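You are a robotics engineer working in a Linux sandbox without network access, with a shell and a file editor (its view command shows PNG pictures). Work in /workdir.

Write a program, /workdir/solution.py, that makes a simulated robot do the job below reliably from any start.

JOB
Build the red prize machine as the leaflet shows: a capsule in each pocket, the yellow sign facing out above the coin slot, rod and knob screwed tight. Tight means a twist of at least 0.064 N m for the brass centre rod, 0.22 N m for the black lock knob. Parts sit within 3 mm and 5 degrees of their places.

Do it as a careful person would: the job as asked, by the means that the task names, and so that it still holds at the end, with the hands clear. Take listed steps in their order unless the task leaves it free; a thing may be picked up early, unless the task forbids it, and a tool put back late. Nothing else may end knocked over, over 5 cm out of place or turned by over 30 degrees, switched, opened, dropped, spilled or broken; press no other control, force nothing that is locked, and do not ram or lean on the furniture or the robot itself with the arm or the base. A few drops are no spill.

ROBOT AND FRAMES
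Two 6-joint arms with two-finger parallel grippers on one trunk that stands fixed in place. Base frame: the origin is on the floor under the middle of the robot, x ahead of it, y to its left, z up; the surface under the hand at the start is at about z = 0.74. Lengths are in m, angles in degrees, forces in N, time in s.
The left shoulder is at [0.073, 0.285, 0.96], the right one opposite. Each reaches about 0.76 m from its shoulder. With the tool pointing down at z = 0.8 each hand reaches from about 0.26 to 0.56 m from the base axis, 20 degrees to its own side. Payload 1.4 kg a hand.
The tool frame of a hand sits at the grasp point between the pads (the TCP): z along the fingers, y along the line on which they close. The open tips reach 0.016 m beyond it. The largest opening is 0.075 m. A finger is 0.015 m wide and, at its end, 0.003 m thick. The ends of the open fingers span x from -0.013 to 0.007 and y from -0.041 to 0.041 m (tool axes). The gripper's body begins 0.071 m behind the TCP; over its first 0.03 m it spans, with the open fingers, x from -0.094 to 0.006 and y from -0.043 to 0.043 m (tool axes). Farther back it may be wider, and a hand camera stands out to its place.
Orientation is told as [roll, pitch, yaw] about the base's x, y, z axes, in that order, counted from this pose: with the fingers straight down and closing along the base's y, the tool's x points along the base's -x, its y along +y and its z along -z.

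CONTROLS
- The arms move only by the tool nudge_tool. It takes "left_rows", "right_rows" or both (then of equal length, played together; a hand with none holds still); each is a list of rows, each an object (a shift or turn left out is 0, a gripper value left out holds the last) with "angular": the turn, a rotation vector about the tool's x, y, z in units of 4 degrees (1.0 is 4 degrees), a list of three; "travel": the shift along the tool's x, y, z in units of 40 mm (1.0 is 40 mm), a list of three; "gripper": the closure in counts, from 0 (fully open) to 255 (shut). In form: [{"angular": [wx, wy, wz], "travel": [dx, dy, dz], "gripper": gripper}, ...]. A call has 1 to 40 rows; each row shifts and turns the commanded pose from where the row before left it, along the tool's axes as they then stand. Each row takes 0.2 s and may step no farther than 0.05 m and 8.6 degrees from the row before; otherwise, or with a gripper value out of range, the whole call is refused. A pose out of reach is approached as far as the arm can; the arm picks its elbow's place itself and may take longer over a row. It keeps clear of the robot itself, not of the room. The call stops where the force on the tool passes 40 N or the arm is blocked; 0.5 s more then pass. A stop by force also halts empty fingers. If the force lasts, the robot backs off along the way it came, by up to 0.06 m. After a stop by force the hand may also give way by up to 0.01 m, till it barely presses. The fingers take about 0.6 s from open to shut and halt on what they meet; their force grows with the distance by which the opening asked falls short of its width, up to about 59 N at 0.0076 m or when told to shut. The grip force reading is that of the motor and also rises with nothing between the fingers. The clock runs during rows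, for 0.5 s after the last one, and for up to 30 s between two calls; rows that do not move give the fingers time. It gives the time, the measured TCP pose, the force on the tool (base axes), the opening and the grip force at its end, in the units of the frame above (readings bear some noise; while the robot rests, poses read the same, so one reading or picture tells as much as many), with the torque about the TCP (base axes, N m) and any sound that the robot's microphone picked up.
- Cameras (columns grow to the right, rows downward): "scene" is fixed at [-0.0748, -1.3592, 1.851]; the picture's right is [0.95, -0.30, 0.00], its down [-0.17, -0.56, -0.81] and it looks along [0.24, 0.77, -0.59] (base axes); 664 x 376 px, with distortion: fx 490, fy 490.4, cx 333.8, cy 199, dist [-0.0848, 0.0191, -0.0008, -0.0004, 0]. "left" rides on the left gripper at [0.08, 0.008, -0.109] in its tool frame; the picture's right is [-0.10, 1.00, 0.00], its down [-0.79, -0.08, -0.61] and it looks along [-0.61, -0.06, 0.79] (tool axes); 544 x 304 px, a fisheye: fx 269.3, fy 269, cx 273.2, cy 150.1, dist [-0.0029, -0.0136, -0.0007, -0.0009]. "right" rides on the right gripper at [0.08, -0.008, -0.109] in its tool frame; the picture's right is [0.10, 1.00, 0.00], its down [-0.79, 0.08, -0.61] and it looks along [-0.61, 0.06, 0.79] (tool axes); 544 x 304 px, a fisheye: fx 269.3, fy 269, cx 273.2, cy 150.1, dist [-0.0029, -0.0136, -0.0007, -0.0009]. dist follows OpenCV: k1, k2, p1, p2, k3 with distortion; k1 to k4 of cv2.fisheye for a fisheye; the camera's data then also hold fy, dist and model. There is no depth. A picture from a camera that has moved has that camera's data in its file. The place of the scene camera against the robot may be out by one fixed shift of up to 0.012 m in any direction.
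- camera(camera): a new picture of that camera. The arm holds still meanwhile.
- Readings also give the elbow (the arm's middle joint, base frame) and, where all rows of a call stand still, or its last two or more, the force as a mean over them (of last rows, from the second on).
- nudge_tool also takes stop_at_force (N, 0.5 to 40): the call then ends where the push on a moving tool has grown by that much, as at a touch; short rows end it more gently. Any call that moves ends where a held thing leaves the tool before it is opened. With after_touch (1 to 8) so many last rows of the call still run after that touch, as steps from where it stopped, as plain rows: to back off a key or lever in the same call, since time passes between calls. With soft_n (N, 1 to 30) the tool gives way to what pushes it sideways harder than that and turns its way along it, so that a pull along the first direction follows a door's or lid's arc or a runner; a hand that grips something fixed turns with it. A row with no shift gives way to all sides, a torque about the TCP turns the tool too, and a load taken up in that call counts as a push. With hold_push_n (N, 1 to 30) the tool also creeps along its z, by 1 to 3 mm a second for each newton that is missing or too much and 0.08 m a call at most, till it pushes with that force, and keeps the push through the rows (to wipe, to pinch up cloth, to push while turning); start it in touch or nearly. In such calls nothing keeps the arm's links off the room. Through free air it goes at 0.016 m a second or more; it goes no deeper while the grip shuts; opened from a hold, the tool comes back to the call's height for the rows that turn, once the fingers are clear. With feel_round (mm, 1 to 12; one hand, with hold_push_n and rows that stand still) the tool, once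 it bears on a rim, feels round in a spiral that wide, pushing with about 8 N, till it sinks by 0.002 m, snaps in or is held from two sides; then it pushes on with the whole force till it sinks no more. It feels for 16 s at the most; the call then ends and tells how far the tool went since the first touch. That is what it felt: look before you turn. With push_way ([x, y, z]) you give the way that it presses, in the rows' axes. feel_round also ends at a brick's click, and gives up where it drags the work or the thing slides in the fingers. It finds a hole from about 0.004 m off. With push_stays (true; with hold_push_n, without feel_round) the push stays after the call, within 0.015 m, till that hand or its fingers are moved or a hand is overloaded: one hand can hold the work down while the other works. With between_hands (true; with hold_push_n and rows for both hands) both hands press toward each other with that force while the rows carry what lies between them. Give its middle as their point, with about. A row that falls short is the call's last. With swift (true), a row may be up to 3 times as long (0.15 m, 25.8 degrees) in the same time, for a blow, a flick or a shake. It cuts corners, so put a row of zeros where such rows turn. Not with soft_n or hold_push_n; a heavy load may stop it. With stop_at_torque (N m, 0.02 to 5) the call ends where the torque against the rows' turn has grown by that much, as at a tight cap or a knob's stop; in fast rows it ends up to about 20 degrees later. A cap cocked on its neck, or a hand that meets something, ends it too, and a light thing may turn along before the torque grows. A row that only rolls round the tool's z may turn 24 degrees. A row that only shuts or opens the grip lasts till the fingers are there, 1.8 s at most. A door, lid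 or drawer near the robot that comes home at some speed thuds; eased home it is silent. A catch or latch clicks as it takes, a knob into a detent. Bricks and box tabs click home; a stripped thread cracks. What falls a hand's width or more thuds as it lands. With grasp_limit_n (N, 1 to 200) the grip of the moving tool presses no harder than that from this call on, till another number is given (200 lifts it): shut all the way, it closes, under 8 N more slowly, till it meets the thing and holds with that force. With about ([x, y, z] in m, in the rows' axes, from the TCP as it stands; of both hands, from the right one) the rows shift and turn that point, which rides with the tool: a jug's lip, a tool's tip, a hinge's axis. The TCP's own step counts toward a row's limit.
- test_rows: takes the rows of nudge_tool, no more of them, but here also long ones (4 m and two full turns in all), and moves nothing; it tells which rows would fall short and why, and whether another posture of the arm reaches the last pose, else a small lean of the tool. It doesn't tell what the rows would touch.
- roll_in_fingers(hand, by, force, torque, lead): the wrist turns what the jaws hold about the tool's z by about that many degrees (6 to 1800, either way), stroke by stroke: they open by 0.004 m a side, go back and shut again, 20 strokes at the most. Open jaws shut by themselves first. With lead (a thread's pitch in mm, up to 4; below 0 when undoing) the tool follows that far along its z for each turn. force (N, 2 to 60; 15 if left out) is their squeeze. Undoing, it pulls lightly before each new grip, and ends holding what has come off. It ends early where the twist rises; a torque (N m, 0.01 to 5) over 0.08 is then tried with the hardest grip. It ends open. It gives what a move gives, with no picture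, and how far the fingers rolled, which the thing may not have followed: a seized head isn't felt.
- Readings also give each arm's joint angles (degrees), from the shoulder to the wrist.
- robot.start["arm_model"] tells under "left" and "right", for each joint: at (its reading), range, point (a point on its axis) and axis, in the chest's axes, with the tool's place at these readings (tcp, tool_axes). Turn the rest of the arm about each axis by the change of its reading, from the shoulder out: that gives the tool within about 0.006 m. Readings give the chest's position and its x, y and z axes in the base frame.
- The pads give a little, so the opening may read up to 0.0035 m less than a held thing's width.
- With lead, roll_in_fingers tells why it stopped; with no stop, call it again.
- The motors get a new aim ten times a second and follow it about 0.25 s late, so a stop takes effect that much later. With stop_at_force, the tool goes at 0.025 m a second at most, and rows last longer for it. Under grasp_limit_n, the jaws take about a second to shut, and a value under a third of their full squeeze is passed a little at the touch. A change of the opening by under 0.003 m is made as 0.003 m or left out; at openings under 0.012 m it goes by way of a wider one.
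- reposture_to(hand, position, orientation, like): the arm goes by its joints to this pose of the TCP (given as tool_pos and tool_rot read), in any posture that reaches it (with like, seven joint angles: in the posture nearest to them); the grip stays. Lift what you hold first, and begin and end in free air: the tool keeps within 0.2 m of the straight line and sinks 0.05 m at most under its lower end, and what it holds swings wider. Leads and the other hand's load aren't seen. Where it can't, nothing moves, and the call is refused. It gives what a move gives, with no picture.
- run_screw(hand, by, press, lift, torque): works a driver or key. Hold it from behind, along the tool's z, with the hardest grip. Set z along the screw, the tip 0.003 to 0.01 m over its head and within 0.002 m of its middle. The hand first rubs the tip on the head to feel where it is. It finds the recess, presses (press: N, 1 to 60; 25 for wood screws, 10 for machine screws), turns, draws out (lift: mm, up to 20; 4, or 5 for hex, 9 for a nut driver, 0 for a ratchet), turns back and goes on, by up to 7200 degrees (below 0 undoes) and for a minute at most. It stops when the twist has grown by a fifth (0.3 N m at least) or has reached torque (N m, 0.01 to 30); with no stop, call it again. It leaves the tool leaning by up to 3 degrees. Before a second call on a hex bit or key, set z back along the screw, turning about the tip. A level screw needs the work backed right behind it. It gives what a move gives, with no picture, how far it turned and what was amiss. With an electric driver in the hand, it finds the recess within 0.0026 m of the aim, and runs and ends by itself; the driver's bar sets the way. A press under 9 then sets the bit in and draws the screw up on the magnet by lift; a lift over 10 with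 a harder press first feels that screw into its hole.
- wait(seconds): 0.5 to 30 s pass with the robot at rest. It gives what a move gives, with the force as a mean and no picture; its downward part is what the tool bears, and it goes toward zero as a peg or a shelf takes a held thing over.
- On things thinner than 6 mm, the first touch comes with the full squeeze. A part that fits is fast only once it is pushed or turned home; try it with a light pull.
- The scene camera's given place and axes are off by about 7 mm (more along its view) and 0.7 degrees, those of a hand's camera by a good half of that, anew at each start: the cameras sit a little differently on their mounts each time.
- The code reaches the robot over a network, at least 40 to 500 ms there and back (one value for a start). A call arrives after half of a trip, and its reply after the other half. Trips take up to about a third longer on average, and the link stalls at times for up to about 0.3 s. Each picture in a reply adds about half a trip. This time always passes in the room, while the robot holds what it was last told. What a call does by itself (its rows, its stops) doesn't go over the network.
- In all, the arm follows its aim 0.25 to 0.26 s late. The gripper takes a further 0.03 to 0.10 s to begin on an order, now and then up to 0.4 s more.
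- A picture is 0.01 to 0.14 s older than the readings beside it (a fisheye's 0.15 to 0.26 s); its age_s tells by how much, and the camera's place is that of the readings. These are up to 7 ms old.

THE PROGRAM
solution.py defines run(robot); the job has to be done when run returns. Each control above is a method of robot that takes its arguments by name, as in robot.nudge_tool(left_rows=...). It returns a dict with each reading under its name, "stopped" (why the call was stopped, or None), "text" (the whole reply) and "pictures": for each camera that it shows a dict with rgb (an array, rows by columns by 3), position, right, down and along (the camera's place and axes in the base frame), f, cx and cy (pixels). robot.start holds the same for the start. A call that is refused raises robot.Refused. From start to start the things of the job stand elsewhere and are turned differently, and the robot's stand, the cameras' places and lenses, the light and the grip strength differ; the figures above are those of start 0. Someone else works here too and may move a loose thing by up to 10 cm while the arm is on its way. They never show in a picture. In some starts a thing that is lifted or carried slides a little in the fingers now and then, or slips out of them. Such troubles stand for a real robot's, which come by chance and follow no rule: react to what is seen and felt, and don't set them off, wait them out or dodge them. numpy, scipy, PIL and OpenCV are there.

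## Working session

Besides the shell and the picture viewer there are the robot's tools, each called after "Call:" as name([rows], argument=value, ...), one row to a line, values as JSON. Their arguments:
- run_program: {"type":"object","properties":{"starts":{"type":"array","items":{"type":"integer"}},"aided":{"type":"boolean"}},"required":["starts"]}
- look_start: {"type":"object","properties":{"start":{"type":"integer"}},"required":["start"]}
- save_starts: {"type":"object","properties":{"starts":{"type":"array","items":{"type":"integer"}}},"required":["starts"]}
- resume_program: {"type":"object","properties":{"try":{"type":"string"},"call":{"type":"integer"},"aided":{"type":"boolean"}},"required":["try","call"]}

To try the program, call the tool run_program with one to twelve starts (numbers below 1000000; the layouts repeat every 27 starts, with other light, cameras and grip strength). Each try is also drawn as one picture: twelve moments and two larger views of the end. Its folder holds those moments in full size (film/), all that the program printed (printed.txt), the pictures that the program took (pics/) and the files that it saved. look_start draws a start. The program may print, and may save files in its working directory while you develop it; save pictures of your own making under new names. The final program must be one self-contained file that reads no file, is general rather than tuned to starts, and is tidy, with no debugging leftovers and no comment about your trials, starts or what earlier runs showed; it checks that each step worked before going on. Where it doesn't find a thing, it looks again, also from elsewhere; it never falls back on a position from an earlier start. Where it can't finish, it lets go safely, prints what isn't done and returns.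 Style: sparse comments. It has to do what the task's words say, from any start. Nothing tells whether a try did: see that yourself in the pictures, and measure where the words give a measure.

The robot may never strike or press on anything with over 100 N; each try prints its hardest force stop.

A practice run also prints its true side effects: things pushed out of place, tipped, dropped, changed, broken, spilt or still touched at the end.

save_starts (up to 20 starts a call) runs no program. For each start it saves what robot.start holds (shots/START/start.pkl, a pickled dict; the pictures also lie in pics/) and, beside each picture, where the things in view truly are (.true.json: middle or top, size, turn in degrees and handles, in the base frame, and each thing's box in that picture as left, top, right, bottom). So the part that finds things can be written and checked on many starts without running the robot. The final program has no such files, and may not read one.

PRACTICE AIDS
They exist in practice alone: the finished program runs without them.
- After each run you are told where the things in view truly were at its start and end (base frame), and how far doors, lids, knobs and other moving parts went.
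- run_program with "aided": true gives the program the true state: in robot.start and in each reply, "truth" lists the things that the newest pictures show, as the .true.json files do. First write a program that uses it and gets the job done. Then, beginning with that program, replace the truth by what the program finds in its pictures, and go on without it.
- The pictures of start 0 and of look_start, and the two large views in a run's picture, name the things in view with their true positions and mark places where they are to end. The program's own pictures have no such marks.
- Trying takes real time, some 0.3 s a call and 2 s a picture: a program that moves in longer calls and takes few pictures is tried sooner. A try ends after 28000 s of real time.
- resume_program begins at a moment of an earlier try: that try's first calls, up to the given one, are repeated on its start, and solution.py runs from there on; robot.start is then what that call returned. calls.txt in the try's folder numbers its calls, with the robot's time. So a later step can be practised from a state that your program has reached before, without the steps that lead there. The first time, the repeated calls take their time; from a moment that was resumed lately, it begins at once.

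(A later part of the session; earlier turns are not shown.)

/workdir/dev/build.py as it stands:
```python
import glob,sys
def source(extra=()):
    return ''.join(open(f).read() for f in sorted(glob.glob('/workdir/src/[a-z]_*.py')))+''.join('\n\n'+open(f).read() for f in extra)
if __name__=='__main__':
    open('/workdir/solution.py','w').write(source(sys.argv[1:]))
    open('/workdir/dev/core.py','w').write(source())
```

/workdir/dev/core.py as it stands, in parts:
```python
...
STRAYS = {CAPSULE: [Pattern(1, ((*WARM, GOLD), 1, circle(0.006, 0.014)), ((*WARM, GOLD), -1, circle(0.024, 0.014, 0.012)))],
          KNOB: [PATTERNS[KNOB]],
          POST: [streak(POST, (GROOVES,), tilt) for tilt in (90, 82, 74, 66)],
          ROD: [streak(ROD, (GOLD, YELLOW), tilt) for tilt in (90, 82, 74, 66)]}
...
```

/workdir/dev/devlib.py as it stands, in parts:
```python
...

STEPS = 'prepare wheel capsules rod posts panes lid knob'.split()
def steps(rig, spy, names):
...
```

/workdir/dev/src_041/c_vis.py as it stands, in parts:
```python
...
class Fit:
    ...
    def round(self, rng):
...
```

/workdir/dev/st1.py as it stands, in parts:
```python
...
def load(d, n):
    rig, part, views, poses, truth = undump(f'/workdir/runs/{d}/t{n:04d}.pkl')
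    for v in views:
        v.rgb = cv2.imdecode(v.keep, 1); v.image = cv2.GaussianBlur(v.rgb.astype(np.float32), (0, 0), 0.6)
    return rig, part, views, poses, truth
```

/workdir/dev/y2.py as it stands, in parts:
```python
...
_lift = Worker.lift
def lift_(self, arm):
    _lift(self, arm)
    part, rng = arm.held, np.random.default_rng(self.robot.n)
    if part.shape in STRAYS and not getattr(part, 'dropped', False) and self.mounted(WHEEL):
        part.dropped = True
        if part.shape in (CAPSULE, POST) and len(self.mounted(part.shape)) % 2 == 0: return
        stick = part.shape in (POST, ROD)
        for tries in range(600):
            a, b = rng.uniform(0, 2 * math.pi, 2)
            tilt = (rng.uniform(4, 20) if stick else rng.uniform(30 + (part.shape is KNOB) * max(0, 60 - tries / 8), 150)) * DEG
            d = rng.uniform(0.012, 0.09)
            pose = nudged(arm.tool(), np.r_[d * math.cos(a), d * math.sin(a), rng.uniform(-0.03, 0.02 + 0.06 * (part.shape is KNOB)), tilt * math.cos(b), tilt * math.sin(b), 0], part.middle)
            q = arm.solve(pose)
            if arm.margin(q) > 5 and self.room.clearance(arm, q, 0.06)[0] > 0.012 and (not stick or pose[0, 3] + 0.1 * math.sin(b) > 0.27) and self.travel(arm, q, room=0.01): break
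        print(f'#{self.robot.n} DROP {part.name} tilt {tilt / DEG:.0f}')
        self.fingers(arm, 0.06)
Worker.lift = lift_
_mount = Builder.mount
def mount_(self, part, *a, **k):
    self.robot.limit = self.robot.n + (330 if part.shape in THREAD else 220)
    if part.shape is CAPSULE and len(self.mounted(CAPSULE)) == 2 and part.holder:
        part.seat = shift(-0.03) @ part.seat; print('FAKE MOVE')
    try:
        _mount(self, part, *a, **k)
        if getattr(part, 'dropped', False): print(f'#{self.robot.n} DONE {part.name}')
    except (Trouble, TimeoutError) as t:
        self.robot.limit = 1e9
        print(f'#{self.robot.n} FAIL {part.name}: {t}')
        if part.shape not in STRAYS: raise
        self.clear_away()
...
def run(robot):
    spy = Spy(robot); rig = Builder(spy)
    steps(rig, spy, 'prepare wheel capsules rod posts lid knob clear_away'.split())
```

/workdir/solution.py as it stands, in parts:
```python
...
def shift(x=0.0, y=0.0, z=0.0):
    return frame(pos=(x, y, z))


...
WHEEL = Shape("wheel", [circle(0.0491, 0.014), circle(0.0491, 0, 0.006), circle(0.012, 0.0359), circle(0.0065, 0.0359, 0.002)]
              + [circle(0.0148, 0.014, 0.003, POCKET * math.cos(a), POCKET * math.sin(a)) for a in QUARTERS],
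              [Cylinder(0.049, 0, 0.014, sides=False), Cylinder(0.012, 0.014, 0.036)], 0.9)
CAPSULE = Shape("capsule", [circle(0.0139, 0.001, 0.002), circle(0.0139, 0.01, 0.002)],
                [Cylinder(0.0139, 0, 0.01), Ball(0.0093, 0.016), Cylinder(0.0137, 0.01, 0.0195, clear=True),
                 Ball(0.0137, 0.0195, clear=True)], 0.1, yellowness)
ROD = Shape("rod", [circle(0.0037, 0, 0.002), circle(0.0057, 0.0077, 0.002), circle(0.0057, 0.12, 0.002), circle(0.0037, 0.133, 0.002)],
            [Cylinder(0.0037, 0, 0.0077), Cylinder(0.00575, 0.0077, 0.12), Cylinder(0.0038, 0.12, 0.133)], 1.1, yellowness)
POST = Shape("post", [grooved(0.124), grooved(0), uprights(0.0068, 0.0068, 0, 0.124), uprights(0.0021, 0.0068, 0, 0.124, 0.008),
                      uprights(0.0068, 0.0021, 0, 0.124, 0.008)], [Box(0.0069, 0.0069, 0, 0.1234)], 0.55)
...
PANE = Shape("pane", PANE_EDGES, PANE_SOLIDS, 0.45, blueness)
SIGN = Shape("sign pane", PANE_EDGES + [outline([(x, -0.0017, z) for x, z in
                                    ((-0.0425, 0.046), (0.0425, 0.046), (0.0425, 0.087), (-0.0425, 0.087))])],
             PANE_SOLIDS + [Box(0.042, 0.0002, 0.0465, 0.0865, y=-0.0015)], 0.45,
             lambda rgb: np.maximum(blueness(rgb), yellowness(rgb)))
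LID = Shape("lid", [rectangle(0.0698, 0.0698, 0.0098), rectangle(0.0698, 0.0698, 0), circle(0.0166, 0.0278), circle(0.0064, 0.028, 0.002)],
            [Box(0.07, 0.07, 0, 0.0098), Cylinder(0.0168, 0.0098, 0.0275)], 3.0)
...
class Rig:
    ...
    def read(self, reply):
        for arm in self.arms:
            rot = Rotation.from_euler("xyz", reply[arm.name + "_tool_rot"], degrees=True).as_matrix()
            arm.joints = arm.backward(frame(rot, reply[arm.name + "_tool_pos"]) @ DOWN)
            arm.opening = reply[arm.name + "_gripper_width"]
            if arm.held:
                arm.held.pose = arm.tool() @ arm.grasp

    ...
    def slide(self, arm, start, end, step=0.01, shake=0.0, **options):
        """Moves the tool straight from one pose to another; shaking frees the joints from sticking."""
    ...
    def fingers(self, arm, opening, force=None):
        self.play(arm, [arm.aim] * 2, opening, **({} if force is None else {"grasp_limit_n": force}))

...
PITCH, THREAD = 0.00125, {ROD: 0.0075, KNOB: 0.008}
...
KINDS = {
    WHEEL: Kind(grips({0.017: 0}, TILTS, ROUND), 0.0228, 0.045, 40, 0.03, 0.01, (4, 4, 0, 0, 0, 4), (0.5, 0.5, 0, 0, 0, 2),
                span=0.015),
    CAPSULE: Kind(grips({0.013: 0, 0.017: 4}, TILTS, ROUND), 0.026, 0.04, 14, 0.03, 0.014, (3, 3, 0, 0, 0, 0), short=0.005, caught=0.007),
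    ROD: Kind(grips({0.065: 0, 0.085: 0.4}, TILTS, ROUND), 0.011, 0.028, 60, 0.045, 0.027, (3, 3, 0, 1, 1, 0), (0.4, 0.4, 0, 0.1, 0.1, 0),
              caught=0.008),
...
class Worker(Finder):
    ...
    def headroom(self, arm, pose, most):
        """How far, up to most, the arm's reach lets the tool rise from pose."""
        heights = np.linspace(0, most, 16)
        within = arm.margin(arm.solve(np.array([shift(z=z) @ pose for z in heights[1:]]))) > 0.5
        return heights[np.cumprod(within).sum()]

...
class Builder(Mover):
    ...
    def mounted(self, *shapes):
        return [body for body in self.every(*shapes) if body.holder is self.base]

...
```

```bash
cd /workdir; for f in $(grep -l "slipped out\|left the\|leaves the" runs/0[0-3]*/log.txt runs/0[0-3]*/printed.txt 2>/dev/null); do echo == $f; grep -B4 -A3 -m1 "slipped out\|left the\|leaves the" $f | cut -c1-130; done | head -90
```

```text
== runs/027_start8/log.txt
#618 low 20.0 0.3 -0.6 23.4 0.1 -0.1 -0.1
#619 low 11.0 3.1 -2.1 16.7 -0.5 -0.9 0.0
#620 low -3.0 6.8 -4.2 9.0 -1.0 -2.0 0.1
#622 trouble the rod does not go in
  #623 nudge_tool heard: thud, thud | stopped in row 21 (right hand): the held thing left the tool
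Traceback (most recent call last):
  File "solution.py", line 1933, in mount
    seat = self.insert(arm, seat, self.anchors(part, seat))
== runs/028_start10/log.txt
#88 tug 0.96 5.5 3 0.0 -0.0 -0.5 0.3 0.4 -0.0
#89 tug 1.01 4.2 4 0.0 0.0 -0.6 0.6 0.9 -0.0
#90 tug 0.97 7.6 4 0.0 -0.0 -0.5 0.6 1.0 -0.0
#91 tug 0.97 5.9 5 0.0 -0.0 -1.1 0.9 1.3 -0.0
  #92 nudge_tool stopped in row 4 (right hand): the held thing left the tool
#92 tug 0.82 34.5 5 0.0 -0.0 -1.2 -2.3 -3.2 0.0
#98 base base 0.27/90 err 0.0 0.0 0.0 tilt 0
#98 base base 0.88/283 err 0.0 0.0 0.0 tilt 0
== runs/031_start62/log.txt
#118 tug 1.43 5.3 11 0.0 0.0 -5.5 -0.5 0.6 0.0
#119 tug 1.28 14.6 12 -0.0 0.0 -7.1 0.1 0.4 -0.0
#120 tug 1.30 4.9 12 -0.0 0.0 -6.9 -0.6 0.6 0.0
#121 tug 1.34 4.7 13 0.0 0.0 -6.0 -0.8 0.8 0.0
  #122 nudge_tool stopped in row 1 (left hand): the held thing left the tool
#129 base base 0.91/300 err 0.0 0.0 0.0 tilt 0
#129 drag base right tilt 20: 5 of 5
#133 confirm base 0.82/158 err 0.0 -0.0 0.0 tilt 0
== runs/031_start70/log.txt
#80 tug 0.96 4.9 8 0.0 0.0 -7.4 -0.5 0.3 0.0
#81 tug 0.95 6.4 8 0.0 -0.0 -8.0 -0.3 0.5 0.0
#82 tug 0.98 5.0 9 0.0 0.0 -7.9 -0.1 0.8 0.0
#83 tug 0.96 6.9 9 0.0 0.0 -9.6 -0.3 1.0 0.0
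  #84 nudge_tool stopped in row 4 (right hand): the held thing left the tool
#90 base base 0.95/224 err 0.0 -0.0 0.0 tilt 0
#90 drag base right tilt 20: 11 of 11
#93 confirm base 0.87/164 err 0.0 -0.0 0.0 tilt 0
== runs/031_start80/log.txt
#119 tug 1.02 5.5 11 0.0 0.0 -11.2 1.2 1.4 0.0
#120 tug 1.05 4.5 11 0.0 -0.0 -10.6 1.3 0.8 0.0
#121 tug 1.13 3.0 11 0.0 -0.0 -10.5 0.8 1.1 0.0
#122 tug 1.25 1.1 12 0.0 0.0 -12.1 1.2 1.2 0.0
  #123 nudge_tool stopped in row 1 (left hand): the held thing left the tool
#130 base base 0.95/319 err 0.0 0.0 0.0 tilt 0
#130 drag base right tilt 10: 5 of 5
#134 confirm base 0.89/146 err -0.0 0.0 0.0 tilt 0
== runs/032_start77/log.txt
#69 tug 0.75 5.7 4 0.0 0.0 -4.5 0.1 -0.0 -0.0
#70 tug 0.75 5.8 5 0.0 0.0 -5.9 0.2 0.0 -0.0
#71 tug 0.77 5.3 5 0.0 -0.0 -6.4 0.3 0.1 -0.0
#72 tug 0.79 5.1 6 0.0 0.0 -6.6 0.3 -0.0 -0.0
  #73 nudge_tool stopped in row 2 (left hand): the held thing left the tool
#79 base base 0.93/285 err 0.0 0.0 0.0 tilt 0
#79 drag base left tilt 10: 5 of 5
#83 confirm base 0.83/136 err 0.0 -0.0 0.0 tilt 0
== runs/032_start78/log.txt
#79 tug 0.79 5.5 7 -0.0 -0.0 -5.1 0.4 0.3 -0.0
#80 tug 0.77 6.6 7 0.0 0.0 -5.4 0.3 0.2 -0.0
#81 tug 0.78 5.6 8 0.0 -0.0 -6.2 0.6 0.2 -0.0
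#82 tug 0.79 5.4 8 0.0 -0.0 -5.6 0.6 -0.0 -0.0
  #83 nudge_tool stopped in row 2 (left hand): the held thing left the tool
#89 base base 0.96/273 err 0.0 -0.0 0.0 tilt 0
#89 drag base left tilt 10: 11 of 11
#92 confirm base 0.85/148 err -0.0 -0.0 0.0 tilt 0
== runs/032_start79/log.txt
#84 tug 1.14 5.8 7 -0.0 0.0 -6.2 -0.2 -0.1 0.0
#85 tug 1.16 5.5 8 0.0 0.0 -6.8 -1.1 0.1 0.0
#86 tug 1.19 4.6 8 -0.0 0.0 -7.4 -0.6 0.3 0.0
#87 tug 1.23 4.5 8 0.0 0.0 -7.1 -0.7 0.0 0.0
  #88 nudge_tool stopped in row 1 (right hand): the held thing left the tool
#94 base base 0.95/262 err 0.0 0.0 0.0 tilt 0
#94 drag base right tilt 10: 3 of 3
#97 confirm base 0.85/141 err 0.0 0.0 0.0 tilt 0
== runs/032_start84/log.txt
#917 stroke 1984.0 28.9 0.0 -129.3 0.0 0.0
#923 stroke 2138.5 28.9 0.0 -129.6 0.0 0.0
  #930 nudge_tool stopped in row 12 (right hand): the torque grew by the amount asked
#930 stroke 2214.7 28.6 0.0 -51.2 0.0 0.0
  #937 nudge_tool stopped in row 8 (right hand): the held thing left the tool
#937 stroke 2264.1 0.0 0.0 -24.3 0.0 0.0
  #945 nudge_tool stopped in row 4 (right hand): the torque grew by the amount asked
#945 stroke 2279.3 28.6 0.0 9.8 0.0 0.0
== runs/034_start108/log.txt
#757 spot knob 0.84/86 0.84/85
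#759 confirm knob 0.91/96
#759 fetch knob right tilt 20
#762 confirm knob 0.87/88
  #767 nudge_tool stopped in row 5 (right hand): the held thing left the tool
#768 trouble the knob slipped out of the fingers
#770 confirm knob 0.14/14
#774 spot knob 0.85/91 0.84/87
```

```bash
cd /workdir; python3 - <<'E'
s=open('dev/y2.py').read()
a=s.index('def lift_(self, arm):'); b=s.index('Worker.lift = lift_')
s=s[:a]+'''def lift_(self, arm):
    part, rng = arm.held, np.random.default_rng(self.robot.n)
    odds = {CAPSULE: 0.45, POST: 0.45, PANE: 0.12, SIGN: 0.2}.get(part.shape, 0.8)
    if getattr(part, 'asked', False) or not getattr(self, 'mounting', False): return _lift(self, arm)
    part.asked = True
    if rng.uniform() > odds: return _lift(self, arm)
    part.dropped, source = True, arm.source
    start = (source.holder.pose @ source.seat if source.holder else source.seat) @ source.hold
    h = rng.uniform(0.4, 1) * max(source.draw, self.headroom(arm, start, source.draw + 0.02))
    self.slide(arm, start, shift(z=h) @ start, 0.006)
    print(f'#{self.robot.n} DROP {part.name} from {h * 1e3:.0f}')
    self.fingers(arm, KINDS[part.shape].width + 0.008)
'''+s[b:]
s=s.replace('''    if part.shape is CAPSULE and len(self.mounted(CAPSULE)) == 2 and part.holder:
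        part.seat = shift(-0.03) @ part.seat; print('FAKE MOVE')
''','    self.mounting = True\n')
s=s.replace("(330 if part.shape in THREAD else 220)","(330 if part.shape in THREAD or part.shape in (PANE, SIGN) else 220)")
s=s.replace("if part.shape not in STRAYS: raise","if part.shape in (WHEEL, LID, ROD): raise")
s=s.replace("rod posts lid","rod posts panes lid").replace("62 * 60","75 * 60")
open('dev/y3.py','w').write(s)
E
python3 dev/build.py dev/devlib.py dev/y3.py; python3 dev/smoke.py 2>&1 | tail -3; python3 -m pyflakes solution.py 2>&1 | head; tail -5 solution.py
```

```text
    c = rig.choose(p, seats[s])
  File "<string>", line 1750, in choose
AttributeError: 'Builder' object has no attribute 'barred'
python3.13: No module named pyflakes
Rig.view = view2_
@guarded
def run(robot):
    spy = Spy(robot); rig = Builder(spy)
    steps(rig, spy, 'prepare wheel capsules rod posts panes lid knob clear_away'.split())
```

Call:
run_program(starts=[203,204,206,208,216,220,223,226], aided=true)

```text
start 203: the program ran to its end; ended at 2960 s after 1146 calls; force stops 0; side effects: none; picture: runs/042_start203/film.png
truly, at the start (base frame, m): prize machine base middle [0.408, -0.048, 0.791], turned -91.0 degrees; pocket wheel middle [0.445, 0.115, 0.758], turned -100.0 degrees; yellow capsule middle [0.317, 0.261, 0.76], turned -96.0 degrees; yellow capsule middle [0.312, 0.215, 0.76], turned -96.0 degrees; yellow capsule middle [0.307, 0.168, 0.76], turned -96.0 degrees; yellow capsule middle [0.302, 0.121, 0.76], turned -96.0 degrees; corner post middle [0.281, -0.223, 0.807], turned -73.0 degrees; corner post middle [0.291, -0.257, 0.807], turned -73.0 degrees; corner post middle [0.301, -0.292, 0.807], turned -73.0 degrees; corner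 post middle [0.311, -0.326, 0.807], turned -73.0 degrees; sign pane middle [0.452, -0.32, 0.795], turned -76.0 degrees; plain pane middle [0.487, -0.311, 0.795], turned -76.0 degrees; plain pane middle [0.522, -0.303, 0.795], turned -76.0 degrees; plain pane middle [0.557, -0.294, 0.795], turned -76.0 degrees; prize machine lid middle [0.488, 0.294, 0.754], turned -69.0 degrees; brass centre rod middle [0.322, -0.361, 0.811], turned -73.0 degrees
truly, at the end (base frame, m): prize machine base middle [0.385, -0.081, 0.791], turned -13.0 degrees; pocket wheel middle [0.387, -0.071, 0.85], turned 167.0 degrees; yellow capsule middle [0.382, -0.098, 0.848], turned -79.0 degrees; yellow capsule middle [0.359, -0.064, 0.848], turned -21.0 degrees; yellow capsule middle [0.417, -0.077, 0.848], turned 166.0 degrees; yellow capsule middle [0.394, -0.041, 0.848], turned -134.0 degrees; corner post middle [0.32, -0.113, 0.87], turned -103.0 degrees; corner post middle [0.431, -0.138, 0.87], turned -13.0 degrees; corner post middle [0.344, -0.002, 0.87], turned -13.0 degrees; corner post middle [0.456, -0.027, 0.87], turned 77.0 degrees; sign pane middle [0.375, -0.126, 0.882], turned -12.0 degrees; plain pane middle [0.4, -0.015, 0.882], turned -13.0 degrees; plain pane middle [0.444, -0.082, 0.882], turned 77.0 degrees; plain pane middle [0.332, -0.058, 0.882], turned 78.0 degrees; prize machine lid middle [0.387, -0.071, 0.94], turned -103.0 degrees; brass centre rod middle [0.388, -0.07, 0.901], turned 50.0 degrees
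[ck clear_away call 1146 t=2960 cpu=139]

start 204: the program ran to its end; ended at 2846 s after 1121 calls; force stops 0; side effects: none; picture: runs/042_start204/film.png
truly, at the start (base frame, m): prize machine base middle [0.482, 0.081, 0.791], turned 172.0 degrees; pocket wheel middle [0.584, 0.27, 0.758], turned -168.0 degrees; yellow capsule middle [0.435, 0.399, 0.76], turned -95.0 degrees; yellow capsule middle [0.431, 0.352, 0.76], turned -95.0 degrees; yellow capsule middle [0.427, 0.305, 0.76], turned -95.0 degrees; yellow capsule middle [0.423, 0.258, 0.76], turned -95.0 degrees; corner post middle [0.442, -0.082, 0.807], turned -124.0 degrees; corner post middle [0.422, -0.111, 0.807], turned -124.0 degrees; corner post middle [0.401, -0.141, 0.807], turned -124.0 degrees; corner post middle [0.381, -0.171, 0.807], turned -124.0 degrees; sign pane middle [0.574, -0.165, 0.795], turned -78.0 degrees; plain pane middle [0.609, -0.158, 0.795], turned -78.0 degrees; plain pane middle [0.644, -0.15, 0.795], turned -78.0 degrees; plain pane middle [0.68, -0.142, 0.795], turned -78.0 degrees; prize machine lid middle [0.58, 0.445, 0.754], turned 177.0 degrees; brass centre rod middle [0.361, -0.2, 0.811], turned -124.0 degrees
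truly, at the end (base frame, m): prize machine base middle [0.389, 0.047, 0.791], turned -176.0 degrees; pocket wheel middle [0.39, 0.037, 0.85], turned -176.0 degrees; yellow capsule middle [0.387, 0.065, 0.848], turned -116.0 degrees; yellow capsule middle [0.361, 0.034, 0.848], turned -117.0 degrees; yellow capsule middle [0.393, 0.007, 0.848], turned 120.0 degrees; yellow capsule middle [0.42, 0.039, 0.848], turned -88.0 degrees; corner post middle [0.337, -0.024, 0.87], turned -86.0 degrees; corner post middle [0.33, 0.09, 0.87], turned -86.0 degrees; corner post middle [0.451, -0.017, 0.87], turned -177.0 degrees; corner post middle [0.443, 0.097, 0.87], turned -176.0 degrees; sign pane middle [0.386, 0.094, 0.882], turned -176.0 degrees; plain pane middle [0.447, 0.04, 0.882], turned -86.0 degrees; plain pane middle [0.394, -0.02, 0.882], turned -176.0 degrees; plain pane middle [0.333, 0.033, 0.882], turned -86.0 degrees; prize machine lid middle [0.39, 0.037, 0.94], turned 93.0 degrees; brass centre rod middle [0.39, 0.037, 0.901], turned -85.0 degrees
[ck clear_away call 1121 t=2846 cpu=203]

start 206: the program ran to its end; ended at 2629 s after 1118 calls; force stops 0; side effects: none; picture: runs/042_start206/film.png
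truly, at the start (base frame, m): prize machine base middle [0.441, -0.103, 0.791], turned 166.0 degrees; pocket wheel middle [0.539, 0.078, 0.758], turned -32.0 degrees; yellow capsule middle [0.397, 0.206, 0.76], turned -81.0 degrees; yellow capsule middle [0.404, 0.16, 0.76], turned -81.0 degrees; yellow capsule middle [0.411, 0.113, 0.76], turned -81.0 degrees; yellow capsule middle [0.418, 0.067, 0.76], turned -81.0 degrees; corner post middle [0.408, -0.304, 0.807], turned -78.0 degrees; corner post middle [0.416, -0.339, 0.807], turned -78.0 degrees; corner post middle [0.423, -0.374, 0.807], turned -78.0 degrees; corner post middle [0.431, -0.41, 0.807], turned -78.0 degrees; sign pane middle [0.602, -0.276, 0.795], turned -93.0 degrees; plain pane middle [0.638, -0.278, 0.795], turned -93.0 degrees; plain pane middle [0.674, -0.281, 0.795], turned -93.0 degrees; plain pane middle [0.709, -0.283, 0.795], turned -93.0 degrees; prize machine lid middle [0.597, 0.284, 0.754], turned -107.0 degrees; brass centre rod middle [0.438, -0.445, 0.811], turned -78.0 degrees
truly, at the end (base frame, m): prize machine base middle [0.453, -0.121, 0.791], turned 66.0 degrees; pocket wheel middle [0.442, -0.116, 0.85], turned -114.0 degrees; yellow capsule middle [0.431, -0.143, 0.848], turned 125.0 degrees; yellow capsule middle [0.415, -0.104, 0.848], turned -26.0 degrees; yellow capsule middle [0.469, -0.129, 0.848], turned -145.0 degrees; yellow capsule middle [0.454, -0.09, 0.848], turned -84.0 degrees; corner post middle [0.367, -0.145, 0.87], turned -24.0 degrees; corner post middle [0.471, -0.192, 0.87], turned -24.0 degrees; corner post middle [0.414, -0.041, 0.87], turned 66.0 degrees; corner post middle [0.518, -0.088, 0.87], turned 66.0 degrees; sign pane middle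 [0.495, -0.139, 0.882], turned 66.0 degrees; plain pane middle [0.466, -0.064, 0.882], turned 156.0 degrees; plain pane middle [0.419, -0.168, 0.882], turned 156.0 degrees; plain pane middle [0.391, -0.093, 0.882], turned -114.0 degrees; prize machine lid middle [0.443, -0.117, 0.94], turned -114.0 degrees; brass centre rod middle [0.443, -0.116, 0.901], turned 97.0 degrees
[ck clear_away call 1118 t=2629 cpu=152]

start 208: the program ran to its end; ended at 3935 s after 1535 calls; force stops 0; side effects: pm post3 on the floor; pm pane2 is still touched; picture: runs/042_start208/film.png
truly, at the start (base frame, m): prize machine base middle [0.465, -0.042, 0.791], turned 97.0 degrees; pocket wheel middle [0.536, 0.115, 0.758], turned -160.0 degrees; yellow capsule middle [0.392, 0.305, 0.76], turned -125.0 degrees; yellow capsule middle [0.364, 0.267, 0.76], turned -125.0 degrees; yellow capsule middle [0.337, 0.229, 0.76], turned -125.0 degrees; yellow capsule middle [0.31, 0.191, 0.76], turned -125.0 degrees; corner post middle [0.304, -0.194, 0.807], turned -74.0 degrees; corner post middle [0.314, -0.229, 0.807], turned -74.0 degrees; corner post middle [0.325, -0.263, 0.807], turned -74.0 degrees; corner post middle [0.335, -0.298, 0.807], turned -74.0 degrees; sign pane middle [0.454, -0.238, 0.795], turned -109.0 degrees; plain pane middle [0.489, -0.25, 0.795], turned -109.0 degrees; plain pane middle [0.523, -0.261, 0.795], turned -109.0 degrees; plain pane middle [0.557, -0.273, 0.795], turned -109.0 degrees; prize machine lid middle [0.555, 0.338, 0.754], turned -14.0 degrees; brass centre rod middle [0.345, -0.333, 0.811], turned -74.0 degrees
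truly, at the end (base frame, m): prize machine base middle [0.359, -0.039, 0.791], turned 175.0 degrees; pocket wheel middle [0.359, -0.049, 0.85], turned 175.0 degrees; yellow capsule middle [0.36, -0.02, 0.848], turned 80.0 degrees; yellow capsule middle [0.33, -0.046, 0.848], turned -124.0 degrees; yellow capsule middle [0.355, -0.079, 0.848], turned -128.0 degrees; yellow capsule middle [0.388, -0.052, 0.848], turned 145.0 degrees; corner post middle [0.307, 0.012, 0.87], turned 85.0 degrees; corner post middle [0.41, -0.111, 0.87], turned 175.0 degrees; corner post middle [0.42, 0.002, 0.87], turned -4.0 degrees; corner post middle [0.166, -0.313, 0.007], turned 11.0 degrees; sign pane middle [0.457, -0.239, 0.795], turned -108.0 degrees; plain pane middle [0.491, -0.251, 0.795], turned -108.0 degrees; plain pane middle [0.308, 0.014, 1.01], turned -95.0 degrees; plain pane middle [0.552, -0.271, 0.795], turned -108.0 degrees; prize machine lid middle [0.555, 0.338, 0.754], turned -14.0 degrees; brass centre rod middle [0.358, -0.049, 0.901], turned -44.0 degrees
RuntimeError: out of time

start 216: the program ran to its end; ended at 3612 s after 1405 calls; force stops 0; side effects: pm pane1 is still touched; picture: runs/042_start216/film.png
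truly, at the start (base frame, m): prize machine base middle [0.36, -0.057, 0.791], turned -20.0 degrees; pocket wheel middle [0.53, 0.053, 0.758], turned -73.0 degrees; yellow capsule middle [0.265, 0.257, 0.76], turned -61.0 degrees; yellow capsule middle [0.288, 0.216, 0.76], turned -61.0 degrees; yellow capsule middle [0.311, 0.175, 0.76], turned -61.0 degrees; yellow capsule middle [0.334, 0.134, 0.76], turned -61.0 degrees; corner post middle [0.311, -0.196, 0.807], turned -90.0 degrees; corner post middle [0.311, -0.232, 0.807], turned -90.0 degrees; corner post middle [0.311, -0.268, 0.807], turned -90.0 degrees; corner post middle [0.311, -0.304, 0.807], turned -90.0 degrees; sign pane middle [0.523, -0.191, 0.795], turned -118.0 degrees; plain pane middle [0.554, -0.208, 0.795], turned -118.0 degrees; plain pane middle [0.586, -0.225, 0.795], turned -118.0 degrees; plain pane middle [0.618, -0.242, 0.795], turned -118.0 degrees; prize machine lid middle [0.504, 0.358, 0.754], turned -21.0 degrees; brass centre rod middle [0.311, -0.34, 0.811], turned -90.0 degrees
truly, at the end (base frame, m): prize machine base middle [0.312, -0.034, 0.791], turned -89.0 degrees; pocket wheel middle [0.323, -0.034, 0.85], turned -89.0 degrees; yellow capsule middle [0.322, -0.004, 0.848], turned 150.0 degrees; yellow capsule middle [0.294, -0.033, 0.848], turned -88.0 degrees; yellow capsule middle [0.324, -0.064, 0.848], turned -179.0 degrees; yellow capsule middle [0.353, -0.033, 0.848], turned 2.0 degrees; corner post middle [0.265, 0.022, 0.87], turned -89.0 degrees; corner post middle [0.31, -0.233, 0.807], turned -90.0 degrees; corner post middle [0.381, -0.09, 0.87], turned 1.0 degrees; corner post middle [0.379, 0.025, 0.87], turned -89.0 degrees; sign pane middle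 [0.493, -0.174, 0.795], turned -137.0 degrees; plain pane middle [0.382, -0.09, 0.986], turned -178.0 degrees; plain pane middle [0.54, -0.223, 0.795], turned -137.0 degrees; plain pane middle [0.565, -0.249, 0.795], turned -137.0 degrees; prize machine lid middle [0.504, 0.358, 0.754], turned -21.0 degrees; brass centre rod middle [0.323, -0.034, 0.901], turned 67.0 degrees
RuntimeError: out of time

start 220: the program ran to its end; ended at 2546 s after 1027 calls; force stops 0; side effects: none; picture: runs/042_start220/film.png
truly, at the start (base frame, m): prize machine base middle [0.341, 0.001, 0.791], turned 174.0 degrees; pocket wheel middle [0.578, 0.12, 0.758], turned -56.0 degrees; yellow capsule middle [0.414, 0.301, 0.76], turned -109.0 degrees; yellow capsule middle [0.399, 0.257, 0.76], turned -109.0 degrees; yellow capsule middle [0.383, 0.212, 0.76], turned -109.0 degrees; yellow capsule middle [0.367, 0.168, 0.76], turned -109.0 degrees; corner post middle [0.323, -0.167, 0.807], turned -65.0 degrees; corner post middle [0.338, -0.199, 0.807], turned -65.0 degrees; corner post middle [0.353, -0.232, 0.807], turned -65.0 degrees; corner post middle [0.368, -0.265, 0.807], turned -65.0 degrees; sign pane middle [0.492, -0.233, 0.795], turned -94.0 degrees; plain pane middle [0.528, -0.236, 0.795], turned -94.0 degrees; plain pane middle [0.564, -0.239, 0.795], turned -94.0 degrees; plain pane middle [0.6, -0.242, 0.795], turned -94.0 degrees; prize machine lid middle [0.542, 0.45, 0.754], turned -27.0 degrees; brass centre rod middle [0.383, -0.297, 0.811], turned -65.0 degrees
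truly, at the end (base frame, m): prize machine base middle [0.341, 0.001, 0.791], turned 174.0 degrees; pocket wheel middle [0.34, -0.01, 0.85], turned 174.0 degrees; yellow capsule middle [0.31, -0.007, 0.848], turned -24.0 degrees; yellow capsule middle [0.343, 0.019, 0.848], turned -126.0 degrees; yellow capsule middle [0.336, -0.039, 0.848], turned -126.0 degrees; yellow capsule middle [0.369, -0.014, 0.848], turned -94.0 degrees; corner post middle [0.277, -0.06, 0.87], turned -6.0 degrees; corner post middle [0.391, -0.073, 0.87], turned -7.0 degrees; corner post middle [0.29, 0.053, 0.87], turned 84.0 degrees; corner post middle [0.403, 0.04, 0.87], turned -6.0 degrees; sign pane middle [0.346, 0.047, 0.882], turned 174.0 degrees; plain pane middle [0.397, -0.016, 0.882], turned -96.0 degrees; plain pane middle [0.334, -0.066, 0.882], turned 174.0 degrees; plain pane middle [0.284, -0.003, 0.882], turned -96.0 degrees; prize machine lid middle [0.34, -0.01, 0.94], turned 173.0 degrees; brass centre rod middle [0.34, -0.01, 0.901], turned -60.0 degrees
[ck clear_away call 1027 t=2546 cpu=193]

start 223: the program ran to its end; ended at 3934 s after 1728 calls; force stops 0; side effects: pm pane1 is still touched; picture: runs/042_start223/film.png
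truly, at the start (base frame, m): prize machine base middle [0.438, 0.042, 0.791], turned -172.0 degrees; pocket wheel middle [0.661, 0.088, 0.758], turned -82.0 degrees; yellow capsule middle [0.465, 0.349, 0.76], turned -110.0 degrees; yellow capsule middle [0.45, 0.304, 0.76], turned -110.0 degrees; yellow capsule middle [0.434, 0.26, 0.76], turned -110.0 degrees; yellow capsule middle [0.418, 0.216, 0.76], turned -110.0 degrees; corner post middle [0.356, -0.106, 0.807], turned -91.0 degrees; corner post middle [0.355, -0.142, 0.807], turned -91.0 degrees; corner post middle [0.354, -0.178, 0.807], turned -91.0 degrees; corner post middle [0.354, -0.214, 0.807], turned -91.0 degrees; sign pane middle [0.47, -0.144, 0.795], turned -117.0 degrees; plain pane middle [0.502, -0.161, 0.795], turned -117.0 degrees; plain pane middle [0.534, -0.177, 0.795], turned -117.0 degrees; plain pane middle [0.566, -0.194, 0.795], turned -117.0 degrees; prize machine lid middle [0.613, 0.34, 0.754], turned 161.0 degrees; brass centre rod middle [0.353, -0.25, 0.811], turned -91.0 degrees
truly, at the end (base frame, m): prize machine base middle [0.386, 0.015, 0.791], turned 178.0 degrees; pocket wheel middle [0.385, 0.004, 0.85], turned 178.0 degrees; yellow capsule middle [0.385, 0.034, 0.848], turned -116.0 degrees; yellow capsule middle [0.356, 0.005, 0.848], turned -123.0 degrees; yellow capsule middle [0.385, -0.026, 0.848], turned -124.0 degrees; yellow capsule middle [0.415, 0.003, 0.848], turned -124.0 degrees; corner post middle [0.44, -0.056, 0.87], turned -92.0 degrees; corner post middle [0.331, 0.063, 0.87], turned -92.0 degrees; corner post middle [0.445, 0.058, 0.87], turned -92.0 degrees; corner post middle [0.367, 0.326, 0.747], turned -82.0 degrees; sign pane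 middle [0.433, -0.13, 0.795], turned -120.0 degrees; plain pane middle [0.331, 0.062, 0.985], turned -92.0 degrees; plain pane middle [0.494, -0.165, 0.795], turned -120.0 degrees; plain pane middle [0.526, -0.183, 0.795], turned -120.0 degrees; prize machine lid middle [0.613, 0.34, 0.754], turned 161.0 degrees; brass centre rod middle [0.385, 0.004, 0.901], turned -90.0 degrees
RuntimeError: out of time

start 226: the program ran to its end; ended at 3359 s after 1361 calls; force stops 0; side effects: none; picture: runs/042_start226/film.png
truly, at the start (base frame, m): prize machine base middle [0.607, 0.015, 0.791], turned -171.0 degrees; pocket wheel middle [0.343, 0.174, 0.758], turned -81.0 degrees; yellow capsule middle [0.446, 0.194, 0.76], turned -89.0 degrees; yellow capsule middle [0.447, 0.147, 0.76], turned -89.0 degrees; yellow capsule middle [0.447, 0.1, 0.76], turned -89.0 degrees; yellow capsule middle [0.448, 0.053, 0.76], turned -89.0 degrees; corner post middle [0.396, -0.17, 0.807], turned -100.0 degrees; corner post middle [0.39, -0.205, 0.807], turned -100.0 degrees; corner post middle [0.384, -0.241, 0.807], turned -100.0 degrees; corner post middle [0.378, -0.276, 0.807], turned -100.0 degrees; sign pane middle [0.608, -0.161, 0.795], turned -107.0 degrees; plain pane middle [0.643, -0.172, 0.795], turned -107.0 degrees; plain pane middle [0.677, -0.183, 0.795], turned -107.0 degrees; plain pane middle [0.711, -0.193, 0.795], turned -107.0 degrees; prize machine lid middle [0.6, 0.307, 0.754], turned 176.0 degrees; brass centre rod middle [0.372, -0.312, 0.811], turned -100.0 degrees
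truly, at the end (base frame, m): prize machine base middle [0.412, -0.061, 0.791], turned -102.0 degrees; pocket wheel middle [0.422, -0.064, 0.85], turned -12.0 degrees; yellow capsule middle [0.429, -0.035, 0.848], turned -137.0 degrees; yellow capsule middle [0.416, -0.092, 0.848], turned 165.0 degrees; yellow capsule middle [0.395, -0.058, 0.848], turned -131.0 degrees; yellow capsule middle [0.453, -0.069, 0.848], turned -93.0 degrees; corner post middle [0.355, -0.108, 0.87], turned -102.0 degrees; corner post middle [0.467, -0.131, 0.87], turned 168.0 degrees; corner post middle [0.379, 0.004, 0.87], turned -102.0 degrees; corner post middle [0.49, -0.02, 0.87], turned -12.0 degrees; sign pane middle [0.367, -0.052, 0.882], turned -102.0 degrees; plain pane middle [0.411, -0.12, 0.882], turned 168.0 degrees; plain pane middle [0.435, -0.008, 0.882], turned 168.0 degrees; plain pane middle [0.478, -0.075, 0.882], turned -102.0 degrees; prize machine lid middle [0.423, -0.064, 0.94], turned 78.0 degrees; brass centre rod middle [0.423, -0.064, 0.901], turned -92.0 degrees
[ck clear_away call 1361 t=3359 cpu=182]
```

```bash
cd /workdir; cp dev/final_039.py solution.py; for s in 203 204 206 208 216 220 223 226; do echo -n "$s: "; grep -h "FAIL\|DONE" runs/042_start$s/log.txt | sed 's/^#[0-9]* //' | tr '\n' ';'; echo; done; grep -h "leant\|force\b" runs/042_*/log.txt | cut -c1-140 | head; for s in 208 216 223; do grep -h "DROP post\|FAIL post" runs/042_start$s/log.txt | tr '\n' ';'; echo; done
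```

```text
203: DONE capsule;DONE capsule;DONE rod;DONE post;DONE sign pane;DONE lid;DONE knob;
204: DONE wheel;DONE capsule;DONE rod;DONE post;DONE pane;DONE knob;
206: DONE rod;DONE post;DONE sign pane;DONE lid;DONE knob;
208: DONE wheel;DONE capsule;DONE capsule;DONE rod;FAIL post: the post is not to be seen;DONE post;DONE post;DONE post;FAIL pane: too long;
216: DONE wheel;DONE capsule;DONE capsule;DONE post;FAIL post: the post is not to be seen;FAIL pane: too long;FAIL pane: too long;
220: DONE capsule;DONE rod;DONE post;DONE sign pane;DONE lid;DONE knob;
223: DONE wheel;DONE rod;FAIL post: the post is not to be seen;DONE post;DONE post;FAIL pane: too long;FAIL pane: too long;
226: DONE wheel;DONE capsule;DONE capsule;DONE capsule;DONE rod;FAIL post: too long;DONE post;DONE pane;DONE knob;
#553 DROP post from 36;#701 FAIL post: the post is not to be seen;#716 DROP post from 32;#773 DROP post from 54;#829 DROP post from 33;
#437 DROP post from 43;#537 DROP post from 30;#604 FAIL post: the post is not to be seen;
#632 FAIL post: the post is not to be seen;#647 DROP post from 40;#732 DROP post from 65;
```

```bash
cd /workdir; show(){ awk -v a=$2 -v b=$3 '{ if (match($0,/#[0-9]+/)) { n=substr($0,RSTART+1,RLENGTH-1)+0; if (n>=a && n<=b) print } }' runs/$1/log.txt | grep -v " low \| spot \| slip \| wide " | sed 's/\(\[[^ ]*\) [^]]*\]/\1]/' | cut -c1-125; }; show 042_start223 455 580 | grep -v "stroke\|torque"; echo; show 042_start216 528 580
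```

```text
#456 stray 2 []
#462 stray 54 []
#464 stray 60 []
#466 holder post rack 0.71/397
#466 confirm post 0.16/22
#468 holder post rack 0.74/489
#468 confirm post 0.17/25
#474 holder post rack 0.68/482
#474 confirm post 0.21/33
#480 holder post rack 0.66/316
#480 confirm post 0.16/25
#484 trouble the post is not to be seen
#486 holder post rack 0.74/536
#486 confirm post 0.18/28
#490 stray 53 []
#496 stray 51 []
#500 stray 41 []
#502 holder post rack 0.65/444
#502 confirm post 0.14/21
#504 holder post rack 0.67/443
#504 confirm post 0.15/24
#510 holder post rack 0.69/440
#510 confirm post 0.22/35
#516 holder post rack 0.72/510
#516 confirm post 0.20/32
#520 trouble the post is not to be seen
#522 holder post rack 0.70/472
#522 confirm post 0.08/12
#528 stray 26 [0.52@90] post 0.68/122
#534 stray 1 []
#538 stray 12 [0.50@95] post 0.53/109 0.55/92 0.61/129
#545 stray 0 []
#552 stray 16 [0.49@116] post 0.52/91 0.26/48 0.23/27
#559 stray 6 []
#562 holder post rack 0.71/479
#562 confirm post 0.29/46
#564 holder post rack 0.73/493
#564 confirm post 0.27/43
#570 holder post rack 0.48/140
#570 confirm post 0.17/24
#576 holder post rack 0.43/101
#576 confirm post 0.13/17
#580 trouble the post is not to be seen

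#529 holder post rack 0.75/330
#529 confirm post 0.75/119 err -0.2 1.3 0.3 tilt 0
#529 fetch post right tilt 10
#532 holder post rack 0.89/339
#532 confirm post 0.85/111 err 0.3 1.0 0.3 tilt 0
#537 DROP post from 30
#539 trouble the post slipped out of the fingers
#556 trouble the post is not to be seen
#571 trouble the post is not to be seen
```

```bash
cd /workdir; show(){ awk -v a=$2 -v b=$3 '{ if (match($0,/#[0-9]+/)) { n=substr($0,RSTART+1,RLENGTH-1)+0; if (n>=a && n<=b) print } }' runs/$1/log.txt | grep -v " low \| slip \| wide " | sed 's/\(\[[^ ]*\) [^]]*\]/\1]/' | cut -c1-125; }; show 042_start223 436 455; echo; show 042_start216 537 557; echo; show 042_start208 550 566; echo; grep -h "DROP post\|FAIL post" runs/042_start226/log.txt
```

```text
#438 spot post rack 0.70/486 0.68/508
#440 holder post rack 0.67/417
#440 confirm post 0.26/41
#444 spot post rack 0.72/503 0.67/500
#444 trouble the post is not to be seen
#446 holder post rack 0.70/486
#446 confirm post 0.22/34
#450 stray 45 [0.48@90] post 0.67/101

#537 DROP post from 30
#539 trouble the post slipped out of the fingers
#544 spot post rack 0.78/288 0.90/116
#550 spot post rack 0.84/323 0.82/310
#556 spot post rack 0.77/285 0.70/253
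#556 trouble the post is not to be seen

#553 DROP post from 36
#555 trouble the post slipped out of the fingers
#557 holder post rack 0.64/450
#557 confirm post 0.29/46
#563 stray 32 []

#760 DROP post from 40
#858 FAIL post: too long
#937 DROP post from 53
```

```bash
cd /workdir; show(){ awk -v a=$2 -v b=$3 '{ if (match($0,/#[0-9]+/)) { n=substr($0,RSTART+1,RLENGTH-1)+0; if (n>=a && n<=b) print } }' runs/$1/log.txt | grep -v " low \| slip \| wide " | sed 's/\(\[[^ ]*\) [^]]*\]/\1]/' | cut -c1-125; }; n=$(grep -h "DROP rod" runs/042_start223/log.txt | sed 's/#\([0-9]*\).*/\1/'); show 042_start223 $((n-10)) $((n+40)); grep -h "heard" runs/042_*/log.txt | cut -c1-100 | sort | uniq | head -20; cat dev/lastpics.py
```

```text
#288 holder post rack 0.89/524
#288 confirm rod 0.89/83 err -0.1 -2.0 -0.5 tilt 0
#288 fetch rod right tilt 20
#292 holder post rack 0.84/126
#292 confirm rod 0.78/43 err 0.7 -0.5 -0.5 tilt 0
#296 DROP rod from 29
#298 trouble the rod slipped out of the fingers
#302 spot post rack 0.83/539 0.71/461
#304 holder post rack 0.85/703
#304 confirm rod 0.85/79 err -1.4 -0.5 -0.5 tilt 0
#304 fetch rod right tilt 20
#307 holder post rack 0.82/354
#307 confirm rod 0.73/69 err -0.1 -0.9 -0.5 tilt 0
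  #313 nudge_tool heard: thud
#317 hover rod 0.90/50 0.84/51 5.1 -1.8 58.6 -0.2 -0.6 -0.2 err 0.0 0.5 -1.6 tilt 0
#324 hover rod 0.85/47 0.83/50 0.2 0.3 32.3 0.3 0.0 -0.0 err -0.2 -0.1 -1.3 tilt 0
  #313 nudge_tool heard: thud
  #719 nudge_tool heard: thud
import sys, glob, cv2, numpy as np
d, a, b = sys.argv[1], int(sys.argv[2]), int(sys.argv[3])
fs = sorted(glob.glob(f'/workdir/runs/{d}/pics/*.png'), key=lambda f: int(f.split('/')[-1].split('_')[0]))[a:b or None]
tiles = []
for f in fs:
    t = cv2.resize(cv2.imread(f), (384, 215), interpolation=cv2.INTER_AREA)
    cv2.putText(t, f.split('/')[-1][:-4], (30, 14), 0, 0.5, (0, 255, 0), 1); tiles.append(t)
while len(tiles) % 4: tiles.append(tiles[0] * 0)
cv2.imwrite(sys.argv[4], np.vstack([np.hstack(tiles[i:i + 4]) for i in range(0, len(tiles), 4)]))
```

```bash
cd /workdir/runs/042_start223; ls f02[89]* f03[01]* | tr '\n' ' '; python3 - <<'E'
import cv2, numpy as np
ims=[cv2.resize(cv2.imread(f)[:, :1088],(816,456)) for f in ('f0292_confirm.jpg','f0304_confirm.jpg','f0307_confirm.jpg','f0317_hover.jpg')]
cv2.imwrite('/tmp/a.png',np.vstack([np.hstack(ims[:2]),np.hstack(ims[2:])]))
import pickle
np.set_printoptions(suppress=True, precision=1, linewidth=200)
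for e in pickle.load(open('play.pkl','rb')):
    if 291<=e[0]<=315: print(e[0], e[1], np.degrees(e[4]), e[5], round(e[7]*1e3,1))
E
```

```text
f0285_inspect.jpg f0285_wide.jpg f0288_confirm.jpg f0288_holder.jpg f0292_confirm.jpg f0292_holder.jpg f0302_spot.jpg f0304_confirm.jpg f0304_holder.jpg f0307_confirm.jpg f0307_holder.jpg f0317_hover.jpg 291 right [ 12.3   8.1 111.4  64.1 106.4  99.7] [-0.1, -0.4, -0.9] 27.8
293 right [ 12.3  14.9 122.   46.2 106.4  99.2] [-0.1, -0.2, 1.1] 27.8
294 right [ 12.5  15.4 122.3  45.6 106.6  99.6] [-0.1, 0.1, 1.0] 27.8
295 right [ 12.5  15.4 122.3  45.6 106.6  99.6] [-0.7, -0.8, -0.6] 11.0
296 right [ 12.5  12.6 119.3  51.7 106.6  99.5] [-0.2, 0.1, -0.7] 11.0
297 right [ 12.3  12.4 119.3  51.7 106.6  99.4] [0.9, 0.1, -1.7] 19.0
298 right [ 12.4  12.4 119.1  51.9 106.6  99.5] [0.3, 0.1, 0.5] 28.1
299 right [ 40.1  -4.9 121.7  54.3 104.4  55.9] [2.0, 0.2, 0.1] 28.1
301 right [ 53.3 -14.3 110.7  79.1 102.4  55.9] [0.3, -0.8, -0.6] 28.1
303 right [ 23.7  12.1 105.9  57.  113.4  18.9] [-1.3, 0.4, -0.4] 28.1
305 right [  6.7   4.  116.   54.9  67.9 -85.5] [0.8, 0.3, 0.6] 28.1
306 right [  6.8   3.8 116.   55.   67.6 -85.7] [0.1, 0.5, -0.4] 28.1
308 right [  6.6  10.9 126.7  37.   67.5 -86.4] [0.8, 0.6, 0.8] 28.1
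309 right [  6.4  11.7 127.1  36.1  67.4 -86.6] [0.8, 0.5, 0.3] 28.1
310 right [  6.4  11.7 127.1  36.2  67.4 -86.9] [-0.1, -0.1, -0.3] 11.0
311 right [  6.3   5.3 118.7  51.2  67.4 -86.4] [-0.3, 0.3, -1.3] 11.0
312 right [ 41.2  33.   60.6  69.6  72.8 -49.7] [-2.8, -2.4, -2.4] 10.8
313 left [35.3 -5.6 97.7 75.4 98.8 34.5] [0.0, 0.3, 0.4] 74.9
314 left [-18.2   0.9 126.5  21.5 108.7 -28.4] [0.2, 0.6, 0.4] 74.9
```

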